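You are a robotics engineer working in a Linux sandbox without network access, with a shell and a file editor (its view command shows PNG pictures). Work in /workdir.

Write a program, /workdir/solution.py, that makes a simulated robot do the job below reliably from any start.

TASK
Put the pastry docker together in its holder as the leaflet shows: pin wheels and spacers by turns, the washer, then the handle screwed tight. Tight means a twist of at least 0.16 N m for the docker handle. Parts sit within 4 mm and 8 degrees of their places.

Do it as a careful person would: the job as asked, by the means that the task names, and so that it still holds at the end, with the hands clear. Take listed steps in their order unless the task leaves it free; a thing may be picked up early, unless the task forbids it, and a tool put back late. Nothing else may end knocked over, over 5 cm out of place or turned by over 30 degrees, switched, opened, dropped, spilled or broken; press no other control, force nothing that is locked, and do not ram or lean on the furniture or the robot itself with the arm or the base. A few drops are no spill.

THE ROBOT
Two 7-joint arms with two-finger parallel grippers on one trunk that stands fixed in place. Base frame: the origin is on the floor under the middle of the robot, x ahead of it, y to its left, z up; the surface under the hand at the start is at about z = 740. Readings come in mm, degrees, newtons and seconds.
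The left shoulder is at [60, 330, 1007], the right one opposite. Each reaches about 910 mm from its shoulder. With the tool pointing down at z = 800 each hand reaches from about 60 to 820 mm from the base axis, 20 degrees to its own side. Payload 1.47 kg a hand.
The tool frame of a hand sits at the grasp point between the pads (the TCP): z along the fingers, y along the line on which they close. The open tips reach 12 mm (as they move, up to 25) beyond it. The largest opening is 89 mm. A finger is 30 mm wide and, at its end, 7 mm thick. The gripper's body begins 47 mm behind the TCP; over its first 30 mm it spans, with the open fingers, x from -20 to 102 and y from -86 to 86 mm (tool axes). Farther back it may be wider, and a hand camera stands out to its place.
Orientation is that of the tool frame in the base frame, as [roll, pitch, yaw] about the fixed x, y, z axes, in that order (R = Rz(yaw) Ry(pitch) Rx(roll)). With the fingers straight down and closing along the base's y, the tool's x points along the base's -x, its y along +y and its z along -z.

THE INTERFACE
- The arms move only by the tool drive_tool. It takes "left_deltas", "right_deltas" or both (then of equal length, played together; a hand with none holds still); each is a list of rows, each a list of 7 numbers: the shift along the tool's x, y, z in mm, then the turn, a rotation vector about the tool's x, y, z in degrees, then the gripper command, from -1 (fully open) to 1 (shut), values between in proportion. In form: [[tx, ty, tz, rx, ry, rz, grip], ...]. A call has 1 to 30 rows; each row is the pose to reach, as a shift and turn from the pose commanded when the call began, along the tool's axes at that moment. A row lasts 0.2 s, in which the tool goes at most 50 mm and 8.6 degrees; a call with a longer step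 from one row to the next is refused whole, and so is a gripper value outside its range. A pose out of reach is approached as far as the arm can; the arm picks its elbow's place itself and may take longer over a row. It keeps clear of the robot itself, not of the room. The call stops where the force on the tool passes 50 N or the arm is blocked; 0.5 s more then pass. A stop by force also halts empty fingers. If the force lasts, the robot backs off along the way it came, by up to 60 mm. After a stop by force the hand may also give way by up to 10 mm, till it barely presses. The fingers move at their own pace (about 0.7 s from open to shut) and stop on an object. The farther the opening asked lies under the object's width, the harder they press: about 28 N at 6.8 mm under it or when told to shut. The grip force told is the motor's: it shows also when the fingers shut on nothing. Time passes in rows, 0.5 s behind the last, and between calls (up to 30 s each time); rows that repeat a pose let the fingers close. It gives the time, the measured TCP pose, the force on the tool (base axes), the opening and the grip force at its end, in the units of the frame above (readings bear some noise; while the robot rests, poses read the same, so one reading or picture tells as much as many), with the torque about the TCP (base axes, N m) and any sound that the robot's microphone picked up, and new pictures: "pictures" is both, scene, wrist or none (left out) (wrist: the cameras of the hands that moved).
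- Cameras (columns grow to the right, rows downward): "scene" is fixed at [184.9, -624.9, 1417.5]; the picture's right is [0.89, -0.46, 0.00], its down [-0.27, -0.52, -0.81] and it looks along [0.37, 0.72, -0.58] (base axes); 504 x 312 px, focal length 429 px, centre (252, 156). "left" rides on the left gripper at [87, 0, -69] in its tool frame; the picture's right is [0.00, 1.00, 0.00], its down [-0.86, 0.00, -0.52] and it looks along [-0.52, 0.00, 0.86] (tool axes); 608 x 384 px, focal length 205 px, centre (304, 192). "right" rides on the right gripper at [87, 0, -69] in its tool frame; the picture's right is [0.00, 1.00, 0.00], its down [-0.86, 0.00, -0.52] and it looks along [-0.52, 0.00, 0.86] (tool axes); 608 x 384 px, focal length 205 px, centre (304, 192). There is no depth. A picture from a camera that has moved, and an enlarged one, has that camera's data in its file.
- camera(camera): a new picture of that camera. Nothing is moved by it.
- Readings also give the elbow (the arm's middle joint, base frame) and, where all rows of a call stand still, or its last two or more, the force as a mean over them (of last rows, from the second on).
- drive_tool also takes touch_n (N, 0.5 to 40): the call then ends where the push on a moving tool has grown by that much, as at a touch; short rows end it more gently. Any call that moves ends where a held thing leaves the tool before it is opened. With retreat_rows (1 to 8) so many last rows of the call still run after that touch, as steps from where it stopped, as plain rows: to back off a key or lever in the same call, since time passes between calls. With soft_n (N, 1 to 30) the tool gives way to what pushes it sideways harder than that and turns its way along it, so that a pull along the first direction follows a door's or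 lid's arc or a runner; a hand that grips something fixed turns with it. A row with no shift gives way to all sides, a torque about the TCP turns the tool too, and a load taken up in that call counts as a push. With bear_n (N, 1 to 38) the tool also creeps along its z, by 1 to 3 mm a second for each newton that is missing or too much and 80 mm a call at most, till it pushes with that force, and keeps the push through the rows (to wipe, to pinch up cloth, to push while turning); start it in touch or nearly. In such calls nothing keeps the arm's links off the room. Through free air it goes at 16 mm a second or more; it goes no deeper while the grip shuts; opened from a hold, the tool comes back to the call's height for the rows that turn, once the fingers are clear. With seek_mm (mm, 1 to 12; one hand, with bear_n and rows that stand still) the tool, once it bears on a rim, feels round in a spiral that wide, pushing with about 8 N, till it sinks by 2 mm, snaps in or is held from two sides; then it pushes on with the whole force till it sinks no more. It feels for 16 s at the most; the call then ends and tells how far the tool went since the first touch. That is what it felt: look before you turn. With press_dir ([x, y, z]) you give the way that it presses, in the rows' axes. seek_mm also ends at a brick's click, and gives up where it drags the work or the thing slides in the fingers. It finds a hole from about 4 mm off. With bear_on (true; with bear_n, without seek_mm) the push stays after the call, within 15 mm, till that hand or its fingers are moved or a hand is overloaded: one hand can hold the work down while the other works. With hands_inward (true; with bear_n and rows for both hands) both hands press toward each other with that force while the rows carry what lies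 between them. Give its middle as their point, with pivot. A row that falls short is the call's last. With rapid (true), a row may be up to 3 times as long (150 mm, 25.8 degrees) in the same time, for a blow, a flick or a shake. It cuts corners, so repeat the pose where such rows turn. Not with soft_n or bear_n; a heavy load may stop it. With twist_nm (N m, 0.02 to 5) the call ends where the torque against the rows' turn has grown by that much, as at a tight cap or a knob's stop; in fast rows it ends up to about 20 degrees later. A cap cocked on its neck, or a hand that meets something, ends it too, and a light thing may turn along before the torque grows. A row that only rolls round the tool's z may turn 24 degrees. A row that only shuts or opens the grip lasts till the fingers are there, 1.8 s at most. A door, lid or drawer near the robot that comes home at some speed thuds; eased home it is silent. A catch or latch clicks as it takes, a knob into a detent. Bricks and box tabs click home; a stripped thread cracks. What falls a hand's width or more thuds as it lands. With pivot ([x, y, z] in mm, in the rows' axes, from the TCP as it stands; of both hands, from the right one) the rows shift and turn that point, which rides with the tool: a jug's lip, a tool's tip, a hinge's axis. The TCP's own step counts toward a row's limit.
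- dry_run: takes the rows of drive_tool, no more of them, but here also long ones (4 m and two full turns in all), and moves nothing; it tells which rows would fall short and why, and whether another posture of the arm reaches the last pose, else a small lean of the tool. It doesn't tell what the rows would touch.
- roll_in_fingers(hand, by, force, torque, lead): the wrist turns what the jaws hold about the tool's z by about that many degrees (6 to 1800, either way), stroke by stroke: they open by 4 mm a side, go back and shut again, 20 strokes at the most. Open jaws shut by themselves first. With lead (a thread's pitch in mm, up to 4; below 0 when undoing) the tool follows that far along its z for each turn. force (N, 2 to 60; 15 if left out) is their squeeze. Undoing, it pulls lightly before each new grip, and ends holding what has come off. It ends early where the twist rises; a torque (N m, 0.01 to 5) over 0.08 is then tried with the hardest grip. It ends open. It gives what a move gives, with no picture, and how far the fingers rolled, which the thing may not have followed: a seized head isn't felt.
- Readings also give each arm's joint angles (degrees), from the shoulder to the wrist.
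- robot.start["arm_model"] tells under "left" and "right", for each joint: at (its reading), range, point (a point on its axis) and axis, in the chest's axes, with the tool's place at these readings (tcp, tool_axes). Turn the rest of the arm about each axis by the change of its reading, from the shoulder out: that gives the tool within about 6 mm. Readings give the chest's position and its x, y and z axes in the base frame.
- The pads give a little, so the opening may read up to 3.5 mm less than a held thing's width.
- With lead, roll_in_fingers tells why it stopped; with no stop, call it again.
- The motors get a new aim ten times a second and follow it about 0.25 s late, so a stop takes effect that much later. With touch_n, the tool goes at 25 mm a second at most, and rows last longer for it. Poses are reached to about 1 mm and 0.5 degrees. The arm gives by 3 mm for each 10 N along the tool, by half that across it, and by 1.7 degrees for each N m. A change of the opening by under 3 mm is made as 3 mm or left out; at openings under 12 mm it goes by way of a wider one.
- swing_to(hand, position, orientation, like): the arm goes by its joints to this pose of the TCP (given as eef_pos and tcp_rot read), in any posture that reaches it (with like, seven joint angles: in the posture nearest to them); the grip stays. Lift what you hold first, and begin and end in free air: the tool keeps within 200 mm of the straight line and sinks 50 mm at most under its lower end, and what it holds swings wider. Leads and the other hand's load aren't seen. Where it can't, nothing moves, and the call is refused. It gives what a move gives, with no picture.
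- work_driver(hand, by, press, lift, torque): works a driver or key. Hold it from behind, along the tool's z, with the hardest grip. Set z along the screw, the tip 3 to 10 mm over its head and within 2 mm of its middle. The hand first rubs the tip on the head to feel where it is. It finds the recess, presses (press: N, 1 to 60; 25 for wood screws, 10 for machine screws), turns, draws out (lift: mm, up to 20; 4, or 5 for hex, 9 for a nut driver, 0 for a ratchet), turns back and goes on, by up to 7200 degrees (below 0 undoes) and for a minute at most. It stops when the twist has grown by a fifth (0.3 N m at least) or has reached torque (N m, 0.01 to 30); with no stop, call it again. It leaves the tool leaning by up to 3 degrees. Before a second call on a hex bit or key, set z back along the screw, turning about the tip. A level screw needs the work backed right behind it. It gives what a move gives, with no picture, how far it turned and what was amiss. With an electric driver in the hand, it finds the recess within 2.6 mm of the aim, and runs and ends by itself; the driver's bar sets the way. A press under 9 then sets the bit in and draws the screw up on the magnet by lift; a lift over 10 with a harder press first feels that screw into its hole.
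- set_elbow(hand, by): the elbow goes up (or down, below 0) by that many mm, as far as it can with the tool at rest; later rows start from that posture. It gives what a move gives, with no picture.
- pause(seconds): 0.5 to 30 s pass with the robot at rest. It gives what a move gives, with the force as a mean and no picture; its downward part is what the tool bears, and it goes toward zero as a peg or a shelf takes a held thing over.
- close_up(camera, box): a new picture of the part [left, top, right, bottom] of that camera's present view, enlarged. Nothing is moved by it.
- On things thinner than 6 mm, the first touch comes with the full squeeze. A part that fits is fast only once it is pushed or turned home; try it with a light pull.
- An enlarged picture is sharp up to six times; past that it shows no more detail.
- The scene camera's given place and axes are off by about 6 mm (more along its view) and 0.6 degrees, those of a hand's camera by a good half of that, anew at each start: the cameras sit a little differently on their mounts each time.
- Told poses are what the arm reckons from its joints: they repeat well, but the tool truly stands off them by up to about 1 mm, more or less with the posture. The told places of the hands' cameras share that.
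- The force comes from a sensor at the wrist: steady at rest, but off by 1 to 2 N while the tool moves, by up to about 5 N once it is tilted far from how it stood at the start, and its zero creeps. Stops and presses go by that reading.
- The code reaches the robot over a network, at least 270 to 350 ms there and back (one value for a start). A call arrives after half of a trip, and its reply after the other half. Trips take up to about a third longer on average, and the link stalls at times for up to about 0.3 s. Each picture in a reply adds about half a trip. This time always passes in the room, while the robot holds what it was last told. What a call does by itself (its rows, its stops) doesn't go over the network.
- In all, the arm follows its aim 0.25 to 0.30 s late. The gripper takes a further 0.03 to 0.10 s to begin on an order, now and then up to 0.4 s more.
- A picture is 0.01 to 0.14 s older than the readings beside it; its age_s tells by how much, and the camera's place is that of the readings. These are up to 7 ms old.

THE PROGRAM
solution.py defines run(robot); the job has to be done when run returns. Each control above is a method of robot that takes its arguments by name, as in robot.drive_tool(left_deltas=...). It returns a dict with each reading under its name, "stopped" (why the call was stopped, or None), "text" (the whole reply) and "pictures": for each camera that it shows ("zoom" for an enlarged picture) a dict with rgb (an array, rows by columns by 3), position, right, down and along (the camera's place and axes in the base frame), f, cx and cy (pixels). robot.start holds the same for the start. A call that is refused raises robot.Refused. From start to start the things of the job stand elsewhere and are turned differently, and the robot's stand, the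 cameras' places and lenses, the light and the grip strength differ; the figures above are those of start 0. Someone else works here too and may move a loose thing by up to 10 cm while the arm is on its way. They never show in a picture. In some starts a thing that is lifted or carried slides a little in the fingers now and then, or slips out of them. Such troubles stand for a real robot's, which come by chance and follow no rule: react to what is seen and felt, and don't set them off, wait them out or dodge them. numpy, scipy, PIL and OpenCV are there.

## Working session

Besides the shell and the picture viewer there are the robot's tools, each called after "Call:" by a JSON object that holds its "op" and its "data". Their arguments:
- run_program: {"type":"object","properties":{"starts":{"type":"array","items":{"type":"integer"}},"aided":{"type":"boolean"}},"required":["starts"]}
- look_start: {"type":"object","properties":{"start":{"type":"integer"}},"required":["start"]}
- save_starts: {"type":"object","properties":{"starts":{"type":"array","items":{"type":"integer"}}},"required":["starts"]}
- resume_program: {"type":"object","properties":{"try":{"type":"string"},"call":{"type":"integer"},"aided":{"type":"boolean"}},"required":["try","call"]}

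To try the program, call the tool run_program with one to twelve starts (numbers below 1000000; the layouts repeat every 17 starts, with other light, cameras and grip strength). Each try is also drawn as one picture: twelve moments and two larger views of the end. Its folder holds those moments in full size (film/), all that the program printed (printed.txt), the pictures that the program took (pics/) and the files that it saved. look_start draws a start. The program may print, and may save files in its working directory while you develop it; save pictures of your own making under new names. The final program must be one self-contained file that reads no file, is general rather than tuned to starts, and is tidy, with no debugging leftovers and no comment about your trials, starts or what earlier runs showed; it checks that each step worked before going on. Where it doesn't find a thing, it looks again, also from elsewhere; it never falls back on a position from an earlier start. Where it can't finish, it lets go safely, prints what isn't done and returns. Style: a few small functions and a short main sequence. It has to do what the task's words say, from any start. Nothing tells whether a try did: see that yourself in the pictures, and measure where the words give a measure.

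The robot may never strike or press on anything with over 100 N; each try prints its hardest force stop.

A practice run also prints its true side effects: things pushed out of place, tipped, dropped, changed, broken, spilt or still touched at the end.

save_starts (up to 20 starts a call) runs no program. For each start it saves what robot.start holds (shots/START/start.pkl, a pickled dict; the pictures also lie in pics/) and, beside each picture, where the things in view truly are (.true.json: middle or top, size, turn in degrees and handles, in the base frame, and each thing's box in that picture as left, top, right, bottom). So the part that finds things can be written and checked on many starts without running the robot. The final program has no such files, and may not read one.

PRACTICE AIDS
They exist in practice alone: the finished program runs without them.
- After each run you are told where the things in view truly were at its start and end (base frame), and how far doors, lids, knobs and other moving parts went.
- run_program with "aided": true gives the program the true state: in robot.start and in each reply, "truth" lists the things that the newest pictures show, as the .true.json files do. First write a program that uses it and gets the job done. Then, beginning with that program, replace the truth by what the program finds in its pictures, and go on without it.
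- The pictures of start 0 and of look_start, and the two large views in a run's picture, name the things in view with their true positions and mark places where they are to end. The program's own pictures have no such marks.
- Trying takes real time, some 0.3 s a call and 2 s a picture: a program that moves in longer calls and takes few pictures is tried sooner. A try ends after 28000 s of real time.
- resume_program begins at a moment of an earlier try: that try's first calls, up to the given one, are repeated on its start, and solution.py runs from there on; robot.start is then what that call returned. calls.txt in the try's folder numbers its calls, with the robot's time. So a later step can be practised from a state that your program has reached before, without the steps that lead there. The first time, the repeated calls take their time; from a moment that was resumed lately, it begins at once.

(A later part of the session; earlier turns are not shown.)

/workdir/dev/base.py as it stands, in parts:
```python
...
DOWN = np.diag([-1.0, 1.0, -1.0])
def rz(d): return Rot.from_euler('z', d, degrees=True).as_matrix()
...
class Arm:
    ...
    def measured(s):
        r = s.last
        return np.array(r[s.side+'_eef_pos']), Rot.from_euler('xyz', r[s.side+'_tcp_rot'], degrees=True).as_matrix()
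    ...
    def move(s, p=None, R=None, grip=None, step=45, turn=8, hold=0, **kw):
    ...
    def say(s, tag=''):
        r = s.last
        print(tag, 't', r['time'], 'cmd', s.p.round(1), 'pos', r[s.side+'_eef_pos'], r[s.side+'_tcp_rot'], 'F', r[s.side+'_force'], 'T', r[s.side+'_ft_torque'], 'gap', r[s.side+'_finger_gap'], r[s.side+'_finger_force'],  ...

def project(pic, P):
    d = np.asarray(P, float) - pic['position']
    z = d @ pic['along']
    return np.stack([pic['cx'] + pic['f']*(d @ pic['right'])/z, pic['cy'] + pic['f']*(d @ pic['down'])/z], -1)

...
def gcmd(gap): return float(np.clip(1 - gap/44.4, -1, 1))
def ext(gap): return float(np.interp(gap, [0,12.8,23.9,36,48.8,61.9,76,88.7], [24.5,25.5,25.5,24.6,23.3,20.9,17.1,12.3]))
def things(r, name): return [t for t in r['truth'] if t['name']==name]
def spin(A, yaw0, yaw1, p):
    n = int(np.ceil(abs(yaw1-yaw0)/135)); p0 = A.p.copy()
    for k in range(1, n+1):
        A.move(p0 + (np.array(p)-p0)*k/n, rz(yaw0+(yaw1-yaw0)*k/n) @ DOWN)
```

View /workdir/v/m.png

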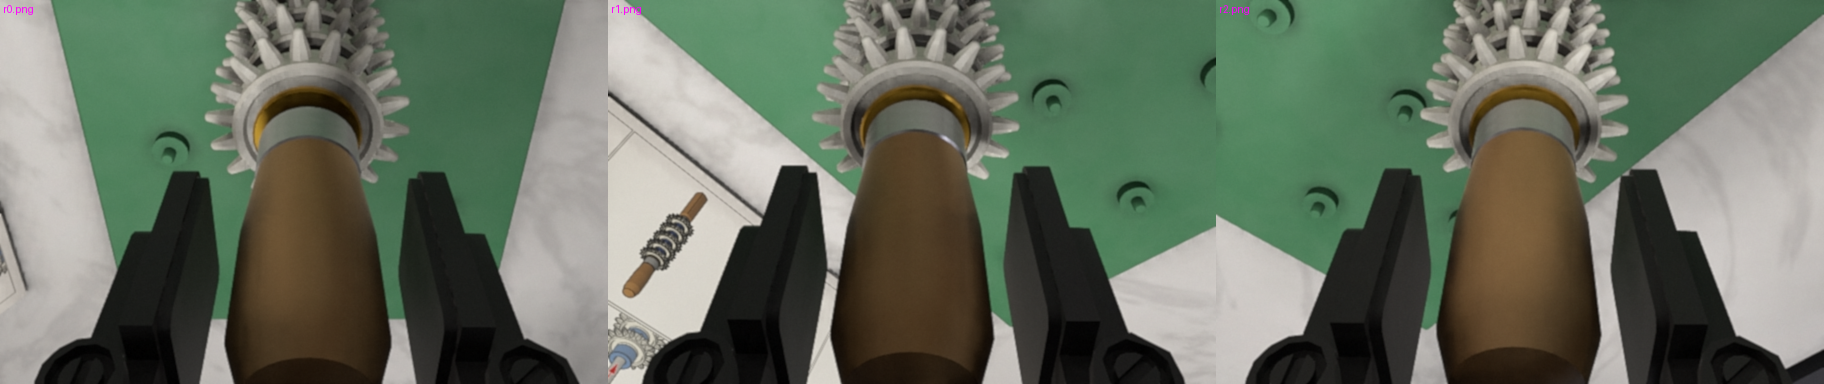

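```bash
cd /workdir && cat > dev/e6.py <<'EOF'
DATA = {}
def rec(name, r, A):
    pic = list(r['pictures'].values())[0]
    DATA[name] = dict(pic=pic, truth=r.get('truth'), side=A.side, tcp=A.measured(), gap=A.last[A.side+'_finger_gap'])
    return pic
def look(robot, A, P, half_mm, name):
    p, R = A.measured()
    cam = dict(position=p+R@[87,0,-69], right=R[:,1], down=R@[-0.856,0,-0.517], along=R@[-0.517,0,0.856], f=205.4, cx=304, cy=192)
    u, v = project(cam, P); h = max(32, half_mm*205.4/((np.array(P)-cam['position'])@cam['along']))
    h = min(h, 191); w = h*608/384
    u = np.clip(u, w, 608-w); v = np.clip(v, h, 384-h)
    return rec(name, robot.close_up(camera=A.side, box=[int(u-w), int(v-h), int(u+w), int(v+h)]), A)
def run(robot):
    try: collect(robot)
    finally: pickle.dump(DATA, open('data.pkl','wb'))
def collect(robot):
    A = Arm(robot, 'right'); B = Arm(robot, 'left')
    w = np.array(things(robot.start, 'brass washer')[0]['centre']); ax = w + [-65, 110, 0]
    hd = things(robot.start, 'docker handle')[0]
    for X, s, yaw in ((B, 1, 270), (A, -1, -270)):
        spin(X, 0, yaw, [ax[0], ax[1]+s*190, 1000])
        rec(X.side+'_survey', robot.camera(camera=X.side), X)
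        rec(X.side+'_fingers', robot.close_up(camera=X.side, box=[152, 192, 456, 384]), X)
        look(robot, X, [ax[0], ax[1], 865], 75, X.side+'_axle_far')
        X.move([ax[0], ax[1]+s*250, 1000])
    for X, s, name, P, dia in ((B, 1, 'wheel', ax+[-5, 215, 3], 57), (A, -1, 'spacer', ax+[-85, -110, 0], 24), (A, -1, 'washer', w, 30)):
        X.move([P[0], P[1], 960], grip=gcmd(dia+14))
        X.move([P[0], P[1], 835])
        look(robot, X, P, dia/2+20, name+'_pre')
        if name == 'washer' and np.linalg.norm(np.array(hd['centre'])-w) < 70: 
            X.move([P[0], P[1], 960]); continue
        z = 757.5 + ext(dia-2)
        X.move([P[0], P[1], z], step=20); X.move(grip=1, hold=3)
        X.move([P[0], P[1], z+25], step=10); X.move([P[0], P[1], 990])
        drop = z-P[2]
        X.move([ax[0], ax[1], 932+drop+35]); X.say(name)
        look(robot, X, X.p-[0,0,drop], dia/2+15, name+'_held')
        look(robot, X, [ax[0], ax[1], 900], 55, name+'_axle')
        X.move([ax[0], ax[1], 932+drop+8]); X.move([ax[0], ax[1], 892], step=5, touch_n=6)
        X.move(grip=gcmd(dia+14), hold=1); X.move([ax[0], ax[1], 990], grip=-1 if dia>40 else None)
        X.move([ax[0], ax[1]+s*50, 975], grip=-1)
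        look(robot, X, [ax[0], ax[1], 865], 70, name+'_after')
        X.move([ax[0], ax[1]+s*250, 1000])
    c = np.array(hd['centre'])
    A.move([min(c[0],720), c[1], 960]); A.move([min(c[0],720), c[1], 870])
    look(robot, A, c, 60, 'handle_a')
    A.move(R=rz(30)@DOWN)
    look(robot, A, c, 60, 'handle_b')
    A.move([min(c[0],720), c[1], 990])
EOF
cat dev/base.py dev/e6.py > solution.py
```

```text
(no output)
```

Call:
{"op": "run_program", "data": {"starts": [0,2,3,5,6,9,12,15], "aided": true}}

```text
start 0: the program ran to its end; ended at 108 s after 69 calls; force stops 0; side effects: none; picture: runs/008_start0/film.png
truly, at the start (base frame, mm): pin wheel middle [675.0, 195.0, 767.0], turned -90.0 degrees; spacer middle [505.0, -130.0, 764.0], turned -90.0 degrees; pin wheel middle [675.0, 95.0, 767.0], turned -83.0 degrees; spacer middle [505.0, -195.0, 764.0], turned -90.0 degrees; pin wheel middle [585.0, 195.0, 767.0], turned -76.0 degrees; spacer middle [575.0, -130.0, 764.0], turned -90.0 degrees; pin wheel middle [585.0, 95.0, 767.0], turned -69.0 degrees; spacer middle [575.0, -195.0, 764.0], turned -90.0 degrees; pin wheel middle [502.0, 145.0, 767.0], turned -62.0 degrees; brass washer middle [655.0, -130.0, 764.0], turned -90.0 degrees; docker handle middle [626.0, -240.0, 768.0], turned 120.0 degrees; docker axle middle [590.0, -20.0, 844.0], turned -90.0 degrees; green prep board middle [590.0, -20.0, 770.0], turned -90.0 degrees
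truly, at the end (base frame, mm): pin wheel middle [675.0, 195.0, 767.0], turned -90.0 degrees; spacer middle [590.0, -20.0, 842.0], turned -88.0 degrees; pin wheel middle [675.0, 95.0, 767.0], turned -83.0 degrees; spacer middle [505.0, -195.0, 764.0], turned -90.0 degrees; pin wheel middle [590.0, -20.0, 832.0], turned -72.0 degrees; spacer middle [575.0, -130.0, 764.0], turned -90.0 degrees; pin wheel middle [585.0, 95.0, 767.0], turned -69.0 degrees; spacer middle [575.0, -195.0, 764.0], turned -90.0 degrees; pin wheel middle [502.0, 145.0, 767.0], turned -62.0 degrees; brass washer middle [590.0, -20.0, 848.0], turned -87.0 degrees; docker handle middle [626.0, -240.0, 768.0], turned 120.0 degrees; docker axle middle [590.0, -20.0, 844.0], turned -90.0 degrees; green prep board middle [590.0, -20.0, 770.0], turned -90.0 degrees; docker leaflet middle [897.0, 27.0, 873.0], turned -92.0 degrees
wheel t 34.6 cmd [590.  -20.  979.7] pos [590.3, -20.3, 980.4] [-180.0, 0.0, 90.2] F [0.2, 0.0, 0.3] T [0.01, 0.05, -0.01] gap 55.3 27.6 J [45.8, 35.6, -19.5, 67.0, 11.4, 79.3, 117.8]
spacer t 59.7 cmd [590. -20. 986.] pos [590.1, -19.3, 987.4] [-179.9, 0.0, -90.0] F [-0.1, -0.1, 0.3] T [0.0, -0.04, -0.01] gap 23.9 28.0 J [32.1, 28.7, -2.4, 74.8, 1.2, 76.3, 119.7]
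washer t 86.1 cmd [590.  -20.  985.7] pos [590.3, -20.3, 985.5] [-179.8, -0.1, -90.2] F [-0.2, -0.3, -0.4] T [0.03, -0.03, 0.0] gap 30.1 27.8 J [33.7, 28.7, -4.7, 75.2, 2.2, 76.1, 119.3]

start 2: the program ran to its end; ended at 110 s after 69 calls; force stops 0; side effects: none; picture: runs/008_start2/film.png
truly, at the start (base frame, mm): pin wheel middle [725.0, 195.0, 767.0], turned -90.0 degrees; spacer middle [555.0, -130.0, 764.0], turned -90.0 degrees; pin wheel middle [725.0, 95.0, 767.0], turned -83.0 degrees; spacer middle [555.0, -195.0, 764.0], turned -90.0 degrees; pin wheel middle [635.0, 195.0, 767.0], turned -76.0 degrees; spacer middle [625.0, -130.0, 764.0], turned -90.0 degrees; pin wheel middle [635.0, 95.0, 767.0], turned -69.0 degrees; spacer middle [625.0, -195.0, 764.0], turned -90.0 degrees; pin wheel middle [552.0, 145.0, 767.0], turned -62.0 degrees; brass washer middle [705.0, -130.0, 764.0], turned -90.0 degrees; docker handle middle [745.0, -241.0, 769.0], turned 102.0 degrees
truly, at the end (base frame, mm): pin wheel middle [725.0, 195.0, 767.0], turned -90.0 degrees; spacer middle [640.0, -20.0, 842.0], turned -78.0 degrees; pin wheel middle [725.0, 95.0, 767.0], turned -83.0 degrees; spacer middle [555.0, -195.0, 764.0], turned -90.0 degrees; pin wheel middle [639.0, -20.0, 832.0], turned -71.0 degrees; spacer middle [625.0, -130.0, 764.0], turned -90.0 degrees; pin wheel middle [635.0, 95.0, 767.0], turned -69.0 degrees; spacer middle [625.0, -195.0, 764.0], turned -90.0 degrees; pin wheel middle [552.0, 145.0, 767.0], turned -62.0 degrees; brass washer middle [640.0, -20.0, 848.0], turned -90.0 degrees; docker handle middle [745.0, -238.0, 769.0], turned 102.0 degrees; docker axle middle [640.0, -20.0, 844.0], turned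 -90.0 degrees; docker leaflet middle [932.0, -79.0, 873.0], turned -100.0 degrees; green prep board middle [640.0, -20.0, 770.0], turned -90.0 degrees
SHORT [ 509.2 -391.6 1053.6] [ 453.9 -468.4 1076.5]
wheel t 37.1 cmd [640.  -20.  979.7] pos [640.2, -19.9, 979.7] [-179.9, 0.1, 90.0] F [0.0, 0.6, -0.3] T [-0.09, 0.01, 0.0] gap 55.2 27.9 J [40.0, 51.3, -23.2, 41.0, 18.0, 90.1, 115.1]
spacer t 64.6 cmd [640. -20. 986.] pos [641.7, -20.6, 986.3] [180.0, 0.2, -90.0] F [0.0, -0.1, -0.4] T [0.01, 0.0, 0.0] gap 24.0 28.3 J [-123.6, -74.0, 74.4, 49.6, 87.6, 112.0, 94.2]
washer t 89.5 cmd [640.  -20.  985.7] pos [641.6, -20.8, 984.8] [-180.0, -0.2, -90.1] F [-0.2, -0.2, -0.2] T [0.03, -0.02, 0.0] gap 30.0 27.2 J [-123.7, -74.3, 74.1, 49.5, 87.7, 112.1, 94.3]

start 3: the program ran to its end; ended at 107 s after 69 calls; force stops 0; side effects: none; picture: runs/008_start3/film.png
truly, at the start (base frame, mm): pin wheel middle [675.0, 95.0, 767.0], turned -90.0 degrees; spacer middle [505.0, -230.0, 764.0], turned -90.0 degrees; pin wheel middle [675.0, -5.0, 767.0], turned -83.0 degrees; spacer middle [505.0, -295.0, 764.0], turned -90.0 degrees; pin wheel middle [585.0, 95.0, 767.0], turned -76.0 degrees; spacer middle [575.0, -230.0, 764.0], turned -90.0 degrees; pin wheel middle [585.0, -5.0, 767.0], turned -69.0 degrees; spacer middle [573.0, -295.0, 764.0], turned -91.0 degrees; pin wheel middle [502.0, 45.0, 767.0], turned -62.0 degrees; brass washer middle [655.0, -230.0, 764.0], turned -90.0 degrees; docker handle middle [599.0, -287.0, 768.0], turned -176.0 degrees; docker axle middle [590.0, -120.0, 844.0], turned -90.0 degrees
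truly, at the end (base frame, mm): pin wheel middle [675.0, 95.0, 767.0], turned -90.0 degrees; spacer middle [590.0, -120.0, 842.0], turned -103.0 degrees; pin wheel middle [675.0, -5.0, 767.0], turned -83.0 degrees; spacer middle [505.0, -295.0, 764.0], turned -90.0 degrees; pin wheel middle [590.0, -120.0, 832.0], turned -70.0 degrees; spacer middle [575.0, -230.0, 764.0], turned -90.0 degrees; pin wheel middle [585.0, -5.0, 767.0], turned -69.0 degrees; spacer middle [573.0, -295.0, 764.0], turned -91.0 degrees; pin wheel middle [502.0, 45.0, 767.0], turned -62.0 degrees; brass washer middle [590.0, -120.0, 848.0], turned -91.0 degrees; docker handle middle [599.0, -287.0, 768.0], turned -176.0 degrees; docker axle middle [590.0, -120.0, 844.0], turned -90.0 degrees; green prep board middle [590.0, -120.0, 770.0], turned -90.0 degrees; docker leaflet middle [858.0, -37.0, 873.0], turned -93.0 degrees
SHORT [ 590.  -120.   979.7] [ 588.8 -107.9  979.6]
wheel t 35.4 cmd [ 588.8 -107.9  979.6] pos [588.8, -107.9, 979.6] [180.0, 0.0, 90.0] F [-0.2, -0.4, -0.2] T [0.04, -0.02, 0.02] gap 55.2 23.2 J [41.8, 60.1, -10.6, 23.1, 9.3, 97.1, 127.7]
SHORT [ 590. -120.  990.] [ 588.9 -119.3  956.3]
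spacer t 60.9 cmd [ 590. -120.  986.] pos [590.9, -119.6, 986.4] [-179.9, -0.1, -90.0] F [0.0, -0.6, 0.6] T [0.1, -0.03, 0.01] gap 23.9 23.3 J [36.2, 19.8, -17.6, 89.2, 6.1, 71.8, 107.7]
washer t 85.9 cmd [ 590.  -120.   985.7] pos [589.7, -119.8, 985.1] [180.0, 0.2, -90.0] F [0.1, 0.0, -0.2] T [0.01, -0.01, 0.02] gap 30.1 22.8 J [38.0, 19.8, -19.8, 89.7, 7.1, 71.6, 107.0]

start 5: the program ran to its end; ended at 109 s after 69 calls; force stops 0; side effects: none; picture: runs/008_start5/film.png
truly, at the start (base frame, mm): pin wheel middle [675.0, 195.0, 767.0], turned -90.0 degrees; spacer middle [505.0, -130.0, 764.0], turned -90.0 degrees; pin wheel middle [675.0, 95.0, 767.0], turned -83.0 degrees; spacer middle [505.0, -195.0, 764.0], turned -90.0 degrees; pin wheel middle [585.0, 195.0, 767.0], turned -76.0 degrees; spacer middle [575.0, -130.0, 764.0], turned -90.0 degrees; pin wheel middle [585.0, 95.0, 767.0], turned -69.0 degrees; spacer middle [575.0, -195.0, 764.0], turned -90.0 degrees; pin wheel middle [502.0, 145.0, 767.0], turned -62.0 degrees; brass washer middle [655.0, -130.0, 764.0], turned -90.0 degrees; docker handle middle [725.0, -177.0, 768.0], turned 37.0 degrees; docker axle middle [590.0, -20.0, 844.0], turned -90.0 degrees; green prep board middle [590.0, -20.0, 770.0], turned -90.0 degrees
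truly, at the end (base frame, mm): pin wheel middle [675.0, 195.0, 767.0], turned -90.0 degrees; spacer middle [590.0, -20.0, 842.0], turned -88.0 degrees; pin wheel middle [675.0, 95.0, 767.0], turned -83.0 degrees; spacer middle [505.0, -195.0, 764.0], turned -90.0 degrees; pin wheel middle [590.0, -20.0, 832.0], turned -73.0 degrees; spacer middle [575.0, -130.0, 764.0], turned -90.0 degrees; pin wheel middle [585.0, 95.0, 767.0], turned -69.0 degrees; spacer middle [575.0, -195.0, 764.0], turned -90.0 degrees; pin wheel middle [502.0, 145.0, 767.0], turned -62.0 degrees; brass washer middle [590.0, -20.0, 848.0], turned -94.0 degrees; docker handle middle [725.0, -177.0, 768.0], turned 37.0 degrees; docker axle middle [590.0, -20.0, 844.0], turned -90.0 degrees; green prep board middle [590.0, -20.0, 770.0], turned -90.0 degrees; docker leaflet middle [875.0, 53.0, 873.0], turned -89.0 degrees
wheel t 34.6 cmd [590.  -20.  979.7] pos [590.4, -20.2, 980.3] [179.9, 0.0, 90.1] F [0.4, 0.4, -0.2] T [-0.05, 0.05, 0.0] gap 55.1 28.3 J [60.2, 41.4, -45.0, 66.3, 28.1, 82.7, 109.6]
spacer t 59.0 cmd [590. -20. 986.] pos [589.8, -19.7, 986.2] [-180.0, 0.1, -90.0] F [0.2, 0.3, 0.0] T [-0.04, 0.0, 0.02] gap 24.1 27.8 J [34.6, 28.8, -5.9, 75.0, 3.0, 76.3, 118.7]
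washer t 85.9 cmd [590.  -20.  985.7] pos [589.6, -19.4, 984.9] [-179.9, 0.0, -90.0] F [0.4, 0.2, 0.1] T [-0.02, 0.07, -0.01] gap 29.9 28.3 J [35.5, 28.9, -7.2, 75.2, 3.5, 76.1, 118.4]

start 6: the program ran to its end; ended at 113 s after 69 calls; force stops 0; side effects: none; picture: runs/008_start6/film.png
truly, at the start (base frame, mm): pin wheel middle [675.0, 195.0, 767.0], turned -90.0 degrees; spacer middle [505.0, -130.0, 764.0], turned -90.0 degrees; pin wheel middle [675.0, 95.0, 767.0], turned -83.0 degrees; spacer middle [505.0, -195.0, 764.0], turned -90.0 degrees; pin wheel middle [585.0, 195.0, 767.0], turned -76.0 degrees; spacer middle [575.0, -130.0, 764.0], turned -90.0 degrees; pin wheel middle [585.0, 95.0, 767.0], turned -69.0 degrees; spacer middle [575.0, -195.0, 764.0], turned -90.0 degrees; pin wheel middle [502.0, 145.0, 767.0], turned -62.0 degrees; brass washer middle [655.0, -130.0, 764.0], turned -90.0 degrees; docker handle middle [744.0, -188.0, 764.0], turned 71.0 degrees; docker axle middle [590.0, -20.0, 844.0], turned -90.0 degrees
truly, at the end (base frame, mm): pin wheel middle [675.0, 195.0, 767.0], turned -90.0 degrees; spacer middle [590.0, -20.0, 842.0], turned -89.0 degrees; pin wheel middle [675.0, 95.0, 767.0], turned -83.0 degrees; spacer middle [505.0, -195.0, 764.0], turned -90.0 degrees; pin wheel middle [590.0, -20.0, 832.0], turned -74.0 degrees; spacer middle [575.0, -130.0, 764.0], turned -90.0 degrees; pin wheel middle [585.0, 95.0, 767.0], turned -69.0 degrees; spacer middle [575.0, -195.0, 764.0], turned -90.0 degrees; pin wheel middle [502.0, 145.0, 767.0], turned -62.0 degrees; brass washer middle [590.0, -20.0, 848.0], turned -87.0 degrees; docker handle middle [744.0, -188.0, 764.0], turned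 71.0 degrees; docker leaflet middle [899.0, -78.0, 873.0], turned -87.0 degrees; docker axle middle [590.0, -20.0, 844.0], turned -90.0 degrees; green prep board middle [590.0, -20.0, 770.0], turned -90.0 degrees
wheel t 34.9 cmd [590.  -20.  979.7] pos [591.2, -19.2, 980.2] [180.0, 0.1, 90.1] F [0.1, 0.0, 0.0] T [0.01, -0.01, -0.01] gap 54.7 28.1 J [58.7, 40.4, -42.2, 66.5, 26.2, 82.0, 110.4]
spacer t 59.8 cmd [590. -20. 986.] pos [590.5, -19.5, 986.0] [179.9, -0.1, -90.0] F [0.1, 0.1, 0.4] T [-0.01, 0.0, -0.01] gap 24.1 27.5 J [36.3, 29.2, -8.4, 74.6, 4.2, 76.6, 117.9]
washer t 88.0 cmd [590.  -20.  985.7] pos [590.5, -20.8, 985.9] [179.9, 0.0, -90.1] F [0.0, 0.1, 0.0] T [-0.01, 0.0, 0.0] gap 29.9 27.4 J [36.7, 29.1, -9.0, 74.9, 4.5, 76.5, 117.8]

start 9: the program ran to its end; ended at 107 s after 69 calls; force stops 0; side effects: none; picture: runs/008_start9/film.png
truly, at the start (base frame, mm): pin wheel middle [675.0, 95.0, 767.0], turned -90.0 degrees; spacer middle [505.0, -230.0, 764.0], turned -90.0 degrees; pin wheel middle [675.0, -5.0, 767.0], turned -83.0 degrees; spacer middle [505.0, -295.0, 764.0], turned -90.0 degrees; pin wheel middle [585.0, 95.0, 767.0], turned -76.0 degrees; spacer middle [575.0, -230.0, 764.0], turned -90.0 degrees; pin wheel middle [585.0, -5.0, 767.0], turned -69.0 degrees; spacer middle [575.0, -295.0, 764.0], turned -90.0 degrees; pin wheel middle [502.0, 45.0, 767.0], turned -62.0 degrees; brass washer middle [655.0, -230.0, 764.0], turned -90.0 degrees; docker handle middle [700.0, -351.0, 768.0], turned -173.0 degrees; docker axle middle [590.0, -120.0, 844.0], turned -90.0 degrees; green prep board middle [590.0, -120.0, 770.0], turned -90.0 degrees
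truly, at the end (base frame, mm): pin wheel middle [675.0, 95.0, 767.0], turned -90.0 degrees; spacer middle [590.0, -120.0, 842.0], turned -68.0 degrees; pin wheel middle [675.0, -5.0, 767.0], turned -83.0 degrees; spacer middle [505.0, -295.0, 764.0], turned -90.0 degrees; pin wheel middle [590.0, -120.0, 832.0], turned -70.0 degrees; spacer middle [575.0, -230.0, 764.0], turned -90.0 degrees; pin wheel middle [585.0, -5.0, 767.0], turned -69.0 degrees; spacer middle [575.0, -295.0, 764.0], turned -90.0 degrees; pin wheel middle [502.0, 45.0, 767.0], turned -62.0 degrees; brass washer middle [590.0, -120.0, 848.0], turned -84.0 degrees; docker handle middle [700.0, -351.0, 768.0], turned -173.0 degrees; docker axle middle [590.0, -120.0, 844.0], turned -90.0 degrees; green prep board middle [590.0, -120.0, 770.0], turned -90.0 degrees; docker leaflet middle [885.0, -22.0, 873.0], turned -88.0 degrees
SHORT [ 590.  -120.   979.7] [ 587.5 -107.8  979.2]
wheel t 33.9 cmd [ 587.5 -107.8  979.2] pos [587.5, -107.8, 979.2] [-180.0, 0.1, 89.9] F [0.0, 0.2, -0.1] T [-0.03, 0.01, 0.0] gap 55.1 27.3 J [48.0, 59.2, -33.2, 28.1, 28.4, 96.5, 122.8]
SHORT [ 590. -120.  990.] [ 589.9 -118.7  958.6]
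spacer t 61.0 cmd [ 590. -120.  986.] pos [589.6, -120.1, 985.7] [180.0, 0.0, -90.0] F [0.0, 0.1, -0.1] T [0.0, 0.01, 0.0] gap 24.0 27.8 J [61.3, 26.5, -50.3, 88.9, 20.9, 74.5, 98.3]
washer t 87.5 cmd [ 590.  -120.   985.7] pos [589.4, -120.0, 985.4] [179.9, 0.1, -90.1] F [0.2, 0.1, -0.1] T [0.01, 0.04, 0.0] gap 30.0 27.9 J [62.1, 27.0, -51.6, 88.9, 21.7, 74.7, 97.8]

start 12: the program ran to its end; ended at 116 s after 69 calls; force stops 0; side effects: none; picture: runs/008_start12/film.png
truly, at the start (base frame, mm): pin wheel middle [675.0, 195.0, 767.0], turned -90.0 degrees; spacer middle [505.0, -130.0, 764.0], turned -90.0 degrees; pin wheel middle [675.0, 95.0, 767.0], turned -83.0 degrees; spacer middle [505.0, -195.0, 764.0], turned -90.0 degrees; pin wheel middle [585.0, 195.0, 767.0], turned -76.0 degrees; spacer middle [575.0, -130.0, 764.0], turned -90.0 degrees; pin wheel middle [585.0, 95.0, 767.0], turned -69.0 degrees; spacer middle [575.0, -195.0, 764.0], turned -90.0 degrees; pin wheel middle [502.0, 145.0, 767.0], turned -62.0 degrees; brass washer middle [655.0, -130.0, 764.0], turned -90.0 degrees; docker handle middle [665.0, -230.0, 791.0], turned -90.0 degrees; docker axle middle [590.0, -20.0, 844.0], turned -90.0 degrees; green prep board middle [590.0, -20.0, 770.0], turned -90.0 degrees
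truly, at the end (base frame, mm): pin wheel middle [675.0, 195.0, 767.0], turned -90.0 degrees; spacer middle [590.0, -20.0, 842.0], turned -93.0 degrees; pin wheel middle [675.0, 95.0, 767.0], turned -83.0 degrees; spacer middle [505.0, -195.0, 764.0], turned -90.0 degrees; pin wheel middle [590.0, -20.0, 832.0], turned -73.0 degrees; spacer middle [575.0, -130.0, 764.0], turned -90.0 degrees; pin wheel middle [585.0, 95.0, 767.0], turned -69.0 degrees; spacer middle [575.0, -195.0, 764.0], turned -90.0 degrees; pin wheel middle [502.0, 145.0, 767.0], turned -62.0 degrees; brass washer middle [590.0, -20.0, 848.0], turned -90.0 degrees; docker handle middle [665.0, -230.0, 791.0], turned -90.0 degrees; docker axle middle [590.0, -20.0, 844.0], turned -90.0 degrees; green prep board middle [590.0, -20.0, 770.0], turned -90.0 degrees; docker leaflet middle [894.0, -42.0, 873.0], turned -89.0 degrees
wheel t 35.9 cmd [590.  -20.  979.7] pos [590.6, -19.6, 979.7] [-179.9, -0.1, 90.1] F [0.2, 0.1, 0.2] T [-0.02, 0.0, 0.0] gap 55.1 24.0 J [61.5, 42.6, -48.1, 65.9, 30.4, 83.7, 108.6]
spacer t 62.0 cmd [590. -20. 986.] pos [590.2, -20.1, 986.8] [179.9, 0.0, -89.9] F [-0.3, 0.0, 0.1] T [0.0, -0.04, 0.0] gap 23.9 23.7 J [35.2, 29.0, -6.9, 74.7, 3.5, 76.6, 118.2]
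washer t 91.9 cmd [590.  -20.  985.7] pos [589.9, -21.3, 985.9] [-179.9, -0.1, -90.1] F [0.6, 0.0, 0.1] T [-0.02, 0.08, 0.02] gap 30.0 24.4 J [36.0, 28.7, -8.0, 75.3, 3.8, 76.2, 118.2]

start 15: the program ran to its end; ended at 90 s after 56 calls; force stops 0; side effects: none; picture: runs/008_start15/film.png
truly, at the start (base frame, mm): pin wheel middle [675.0, 295.0, 767.0], turned -90.0 degrees; spacer middle [505.0, -30.0, 764.0], turned -90.0 degrees; pin wheel middle [675.0, 195.0, 767.0], turned -83.0 degrees; spacer middle [505.0, -95.0, 764.0], turned -90.0 degrees; pin wheel middle [585.0, 295.0, 767.0], turned -76.0 degrees; spacer middle [575.0, -30.0, 764.0], turned -90.0 degrees; pin wheel middle [585.0, 195.0, 767.0], turned -69.0 degrees; spacer middle [575.0, -95.0, 764.0], turned -90.0 degrees; pin wheel middle [502.0, 245.0, 767.0], turned -62.0 degrees; brass washer middle [655.0, -30.0, 764.0], turned -90.0 degrees; docker handle middle [661.0, -76.0, 769.0], turned 32.0 degrees
truly, at the end (base frame, mm): pin wheel middle [675.0, 295.0, 767.0], turned -90.0 degrees; spacer middle [590.0, 80.0, 842.0], turned -97.0 degrees; pin wheel middle [675.0, 195.0, 767.0], turned -83.0 degrees; spacer middle [505.0, -95.0, 764.0], turned -90.0 degrees; pin wheel middle [590.0, 80.0, 832.0], turned -72.0 degrees; spacer middle [575.0, -30.0, 764.0], turned -90.0 degrees; pin wheel middle [585.0, 195.0, 767.0], turned -69.0 degrees; spacer middle [575.0, -95.0, 764.0], turned -90.0 degrees; pin wheel middle [502.0, 245.0, 767.0], turned -62.0 degrees; brass washer middle [655.0, -30.0, 764.0], turned -90.0 degrees; docker handle middle [661.0, -76.0, 769.0], turned 32.0 degrees; docker axle middle [590.0, 80.0, 844.0], turned -90.0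 degrees; green prep board middle [590.0, 80.0, 770.0], turned -90.0 degrees; docker leaflet middle [899.0, 171.0, 873.0], turned -85.0 degrees
SHORT [ 503.5 -310.3 1030.7] [ 462.1 -405.4 1045.5]
wheel t 36.1 cmd [590.   80.  979.7] pos [589.6, 79.9, 978.9] [-179.9, 0.0, 90.1] F [0.2, -0.2, -0.3] T [0.03, 0.03, 0.0] gap 55.1 26.6 J [39.0, 23.3, -17.3, 85.4, 7.1, 72.5, 110.9]
spacer t 61.9 cmd [590.  80. 986.] pos [589.7, 81.0, 985.5] [-179.7, 0.0, -89.7] F [0.1, 0.0, 0.1] T [0.01, 0.0, -0.01] gap 24.1 26.6 J [-118.1, -73.0, 76.5, 42.3, 88.0, 111.2, 106.9]
```

```bash
cd /workdir && cat > dev/ld.py <<'EOF'
import pickle, numpy as np, cv2
from PIL import Image, ImageDraw
def load(s, run='008'): return pickle.load(open(f'/workdir/runs/{run}_start{s}/data.pkl','rb'))
def sheet(ims, out, cols=4, size=(456,288), labels=None):
    w,h=size
    W=Image.new('RGB',(w*cols,h*((len(ims)+cols-1)//cols)))
    for k,im in enumerate(ims):
        im=Image.fromarray(np.ascontiguousarray(im)).convert('RGB'); s=min(w/im.width,h/im.height)
        W.paste(im.resize((int(im.width*s),int(im.height*s)),Image.LANCZOS),((k%cols)*w,(k//cols)*h))
        if labels: ImageDraw.Draw(W).text(((k%cols)*w+3,(k//cols)*h+3),str(labels[k]),fill=(255,0,255))
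    W.save(out)
EOF
python3 - <<'EOF'
import sys; sys.path.insert(0,'dev')
from ld import *
ims=[];lab=[]
for s in [2,3,5,6,12,15]:
    D=load(s)
    for n in ['right_survey','left_fingers','right_axle_far','wheel_held','spacer_held']:
        ims.append(D[n]['pic']['rgb']); lab.append(f'{s} {n}')
sheet(ims,'v/m.png',5,(380,240),lab)
EOF
```

```text
(no output)
```

View /workdir/v/m.png

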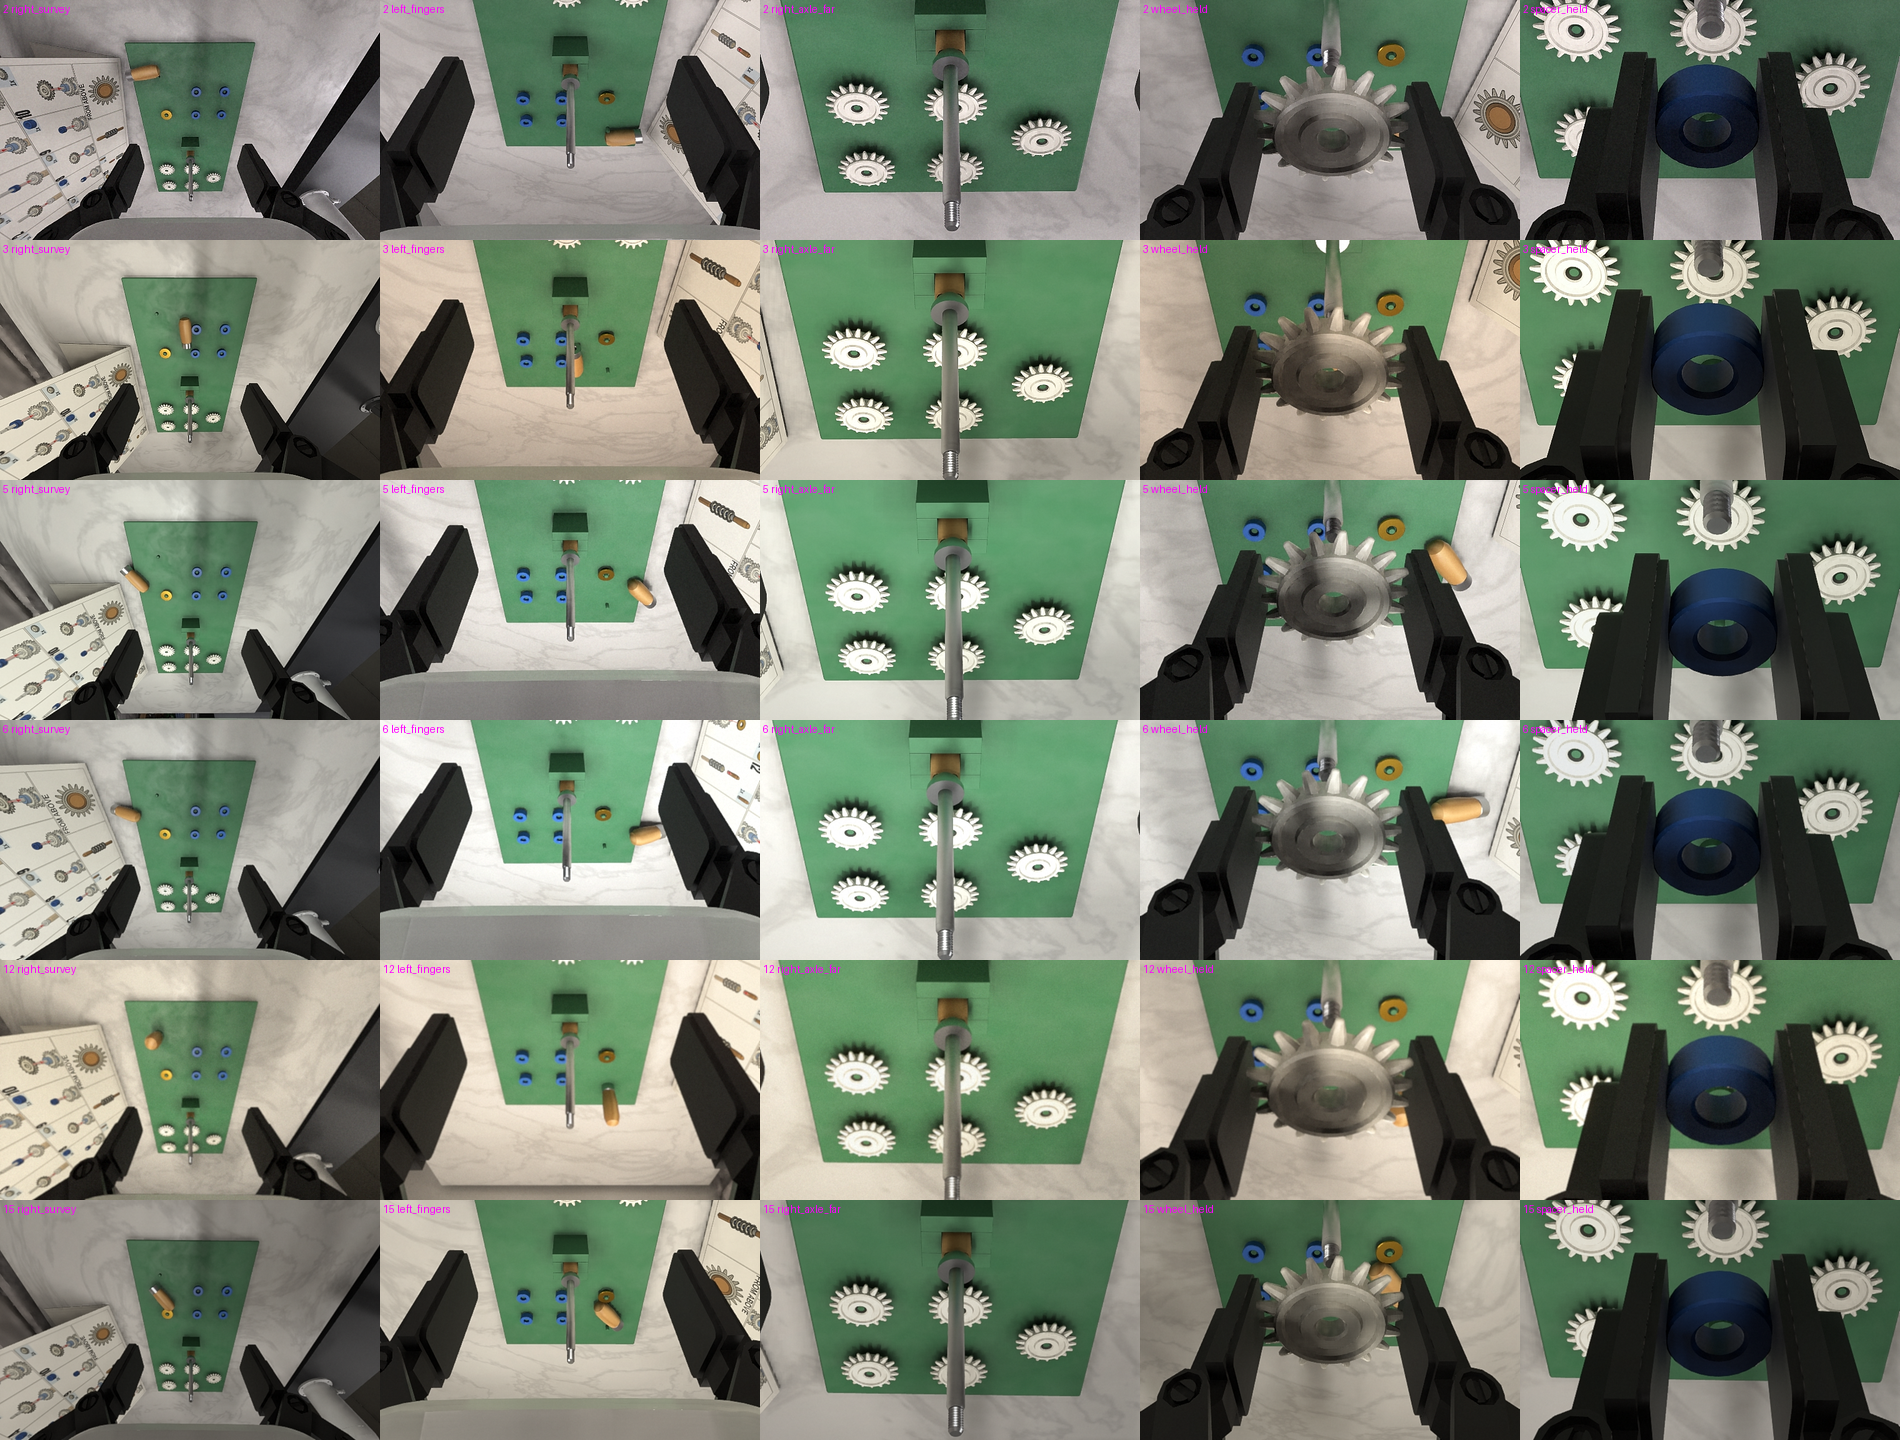

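```bash
cd /workdir && python3 - <<'EOF'
import sys; sys.path.insert(0,'dev')
from ld import *
from base import project
def ortho(pic, c, e1, e2, half, ppm):
    s=(np.arange(2*half*ppm)+.5)/ppm-half
    P=np.array(c)+s[None,:,None]*np.array(e1)+s[:,None,None]*np.array(e2)
    uv=project(pic,P).astype(np.float32)-.5
    im=cv2.remap(pic['rgb'],uv[...,0],uv[...,1],cv2.INTER_CUBIC)
    for k in range(0,2*half+1,5):
        cv2.line(im,(k*ppm,0),(k*ppm,12),(255,0,0),1); cv2.line(im,(0,k*ppm),(12,k*ppm),(255,0,0),1)
    return im
L=lambda n,r='003': pickle.load(open(f'runs/{r}_start0/{n}.pkl','rb'))['pictures']['zoom']
ims=[ortho(L('z_wheel'),[585,195,772],[0,1,0],[1,0,0],35,9)]
ims.append(ortho(L('z_tip'),[590,-20,920],[0,1,0],[0,0,-1],15,21))
u=np.array([0,-1.,0])
ims.append(ortho(L('h3','006'),[559,-255,769],[np.cos(np.radians(4)),np.sin(np.radians(4)),0],[np.cos(np.radians(-86)),np.sin(np.radians(-86)),0],45,7))
D=load(0)
ims.append(cv2.resize(D['wheel_held']['pic']['rgb'][:,112:496],(630,630)))
ims.append(cv2.resize(D['right_fingers']['pic']['rgb'][60:360,0:300],(630,630),interpolation=cv2.INTER_CUBIC)*np.uint8(1))
ims[-1]=(255*(ims[-1]/255.)**.5).astype(np.uint8)
ims.append(ortho(L('z_axle'),[590,-20,850],[0,1,0],[0,0,-1],90,3))
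sheet(ims,'v/m.png',3,(630,630))
EOF
```

```text
(no output)
```

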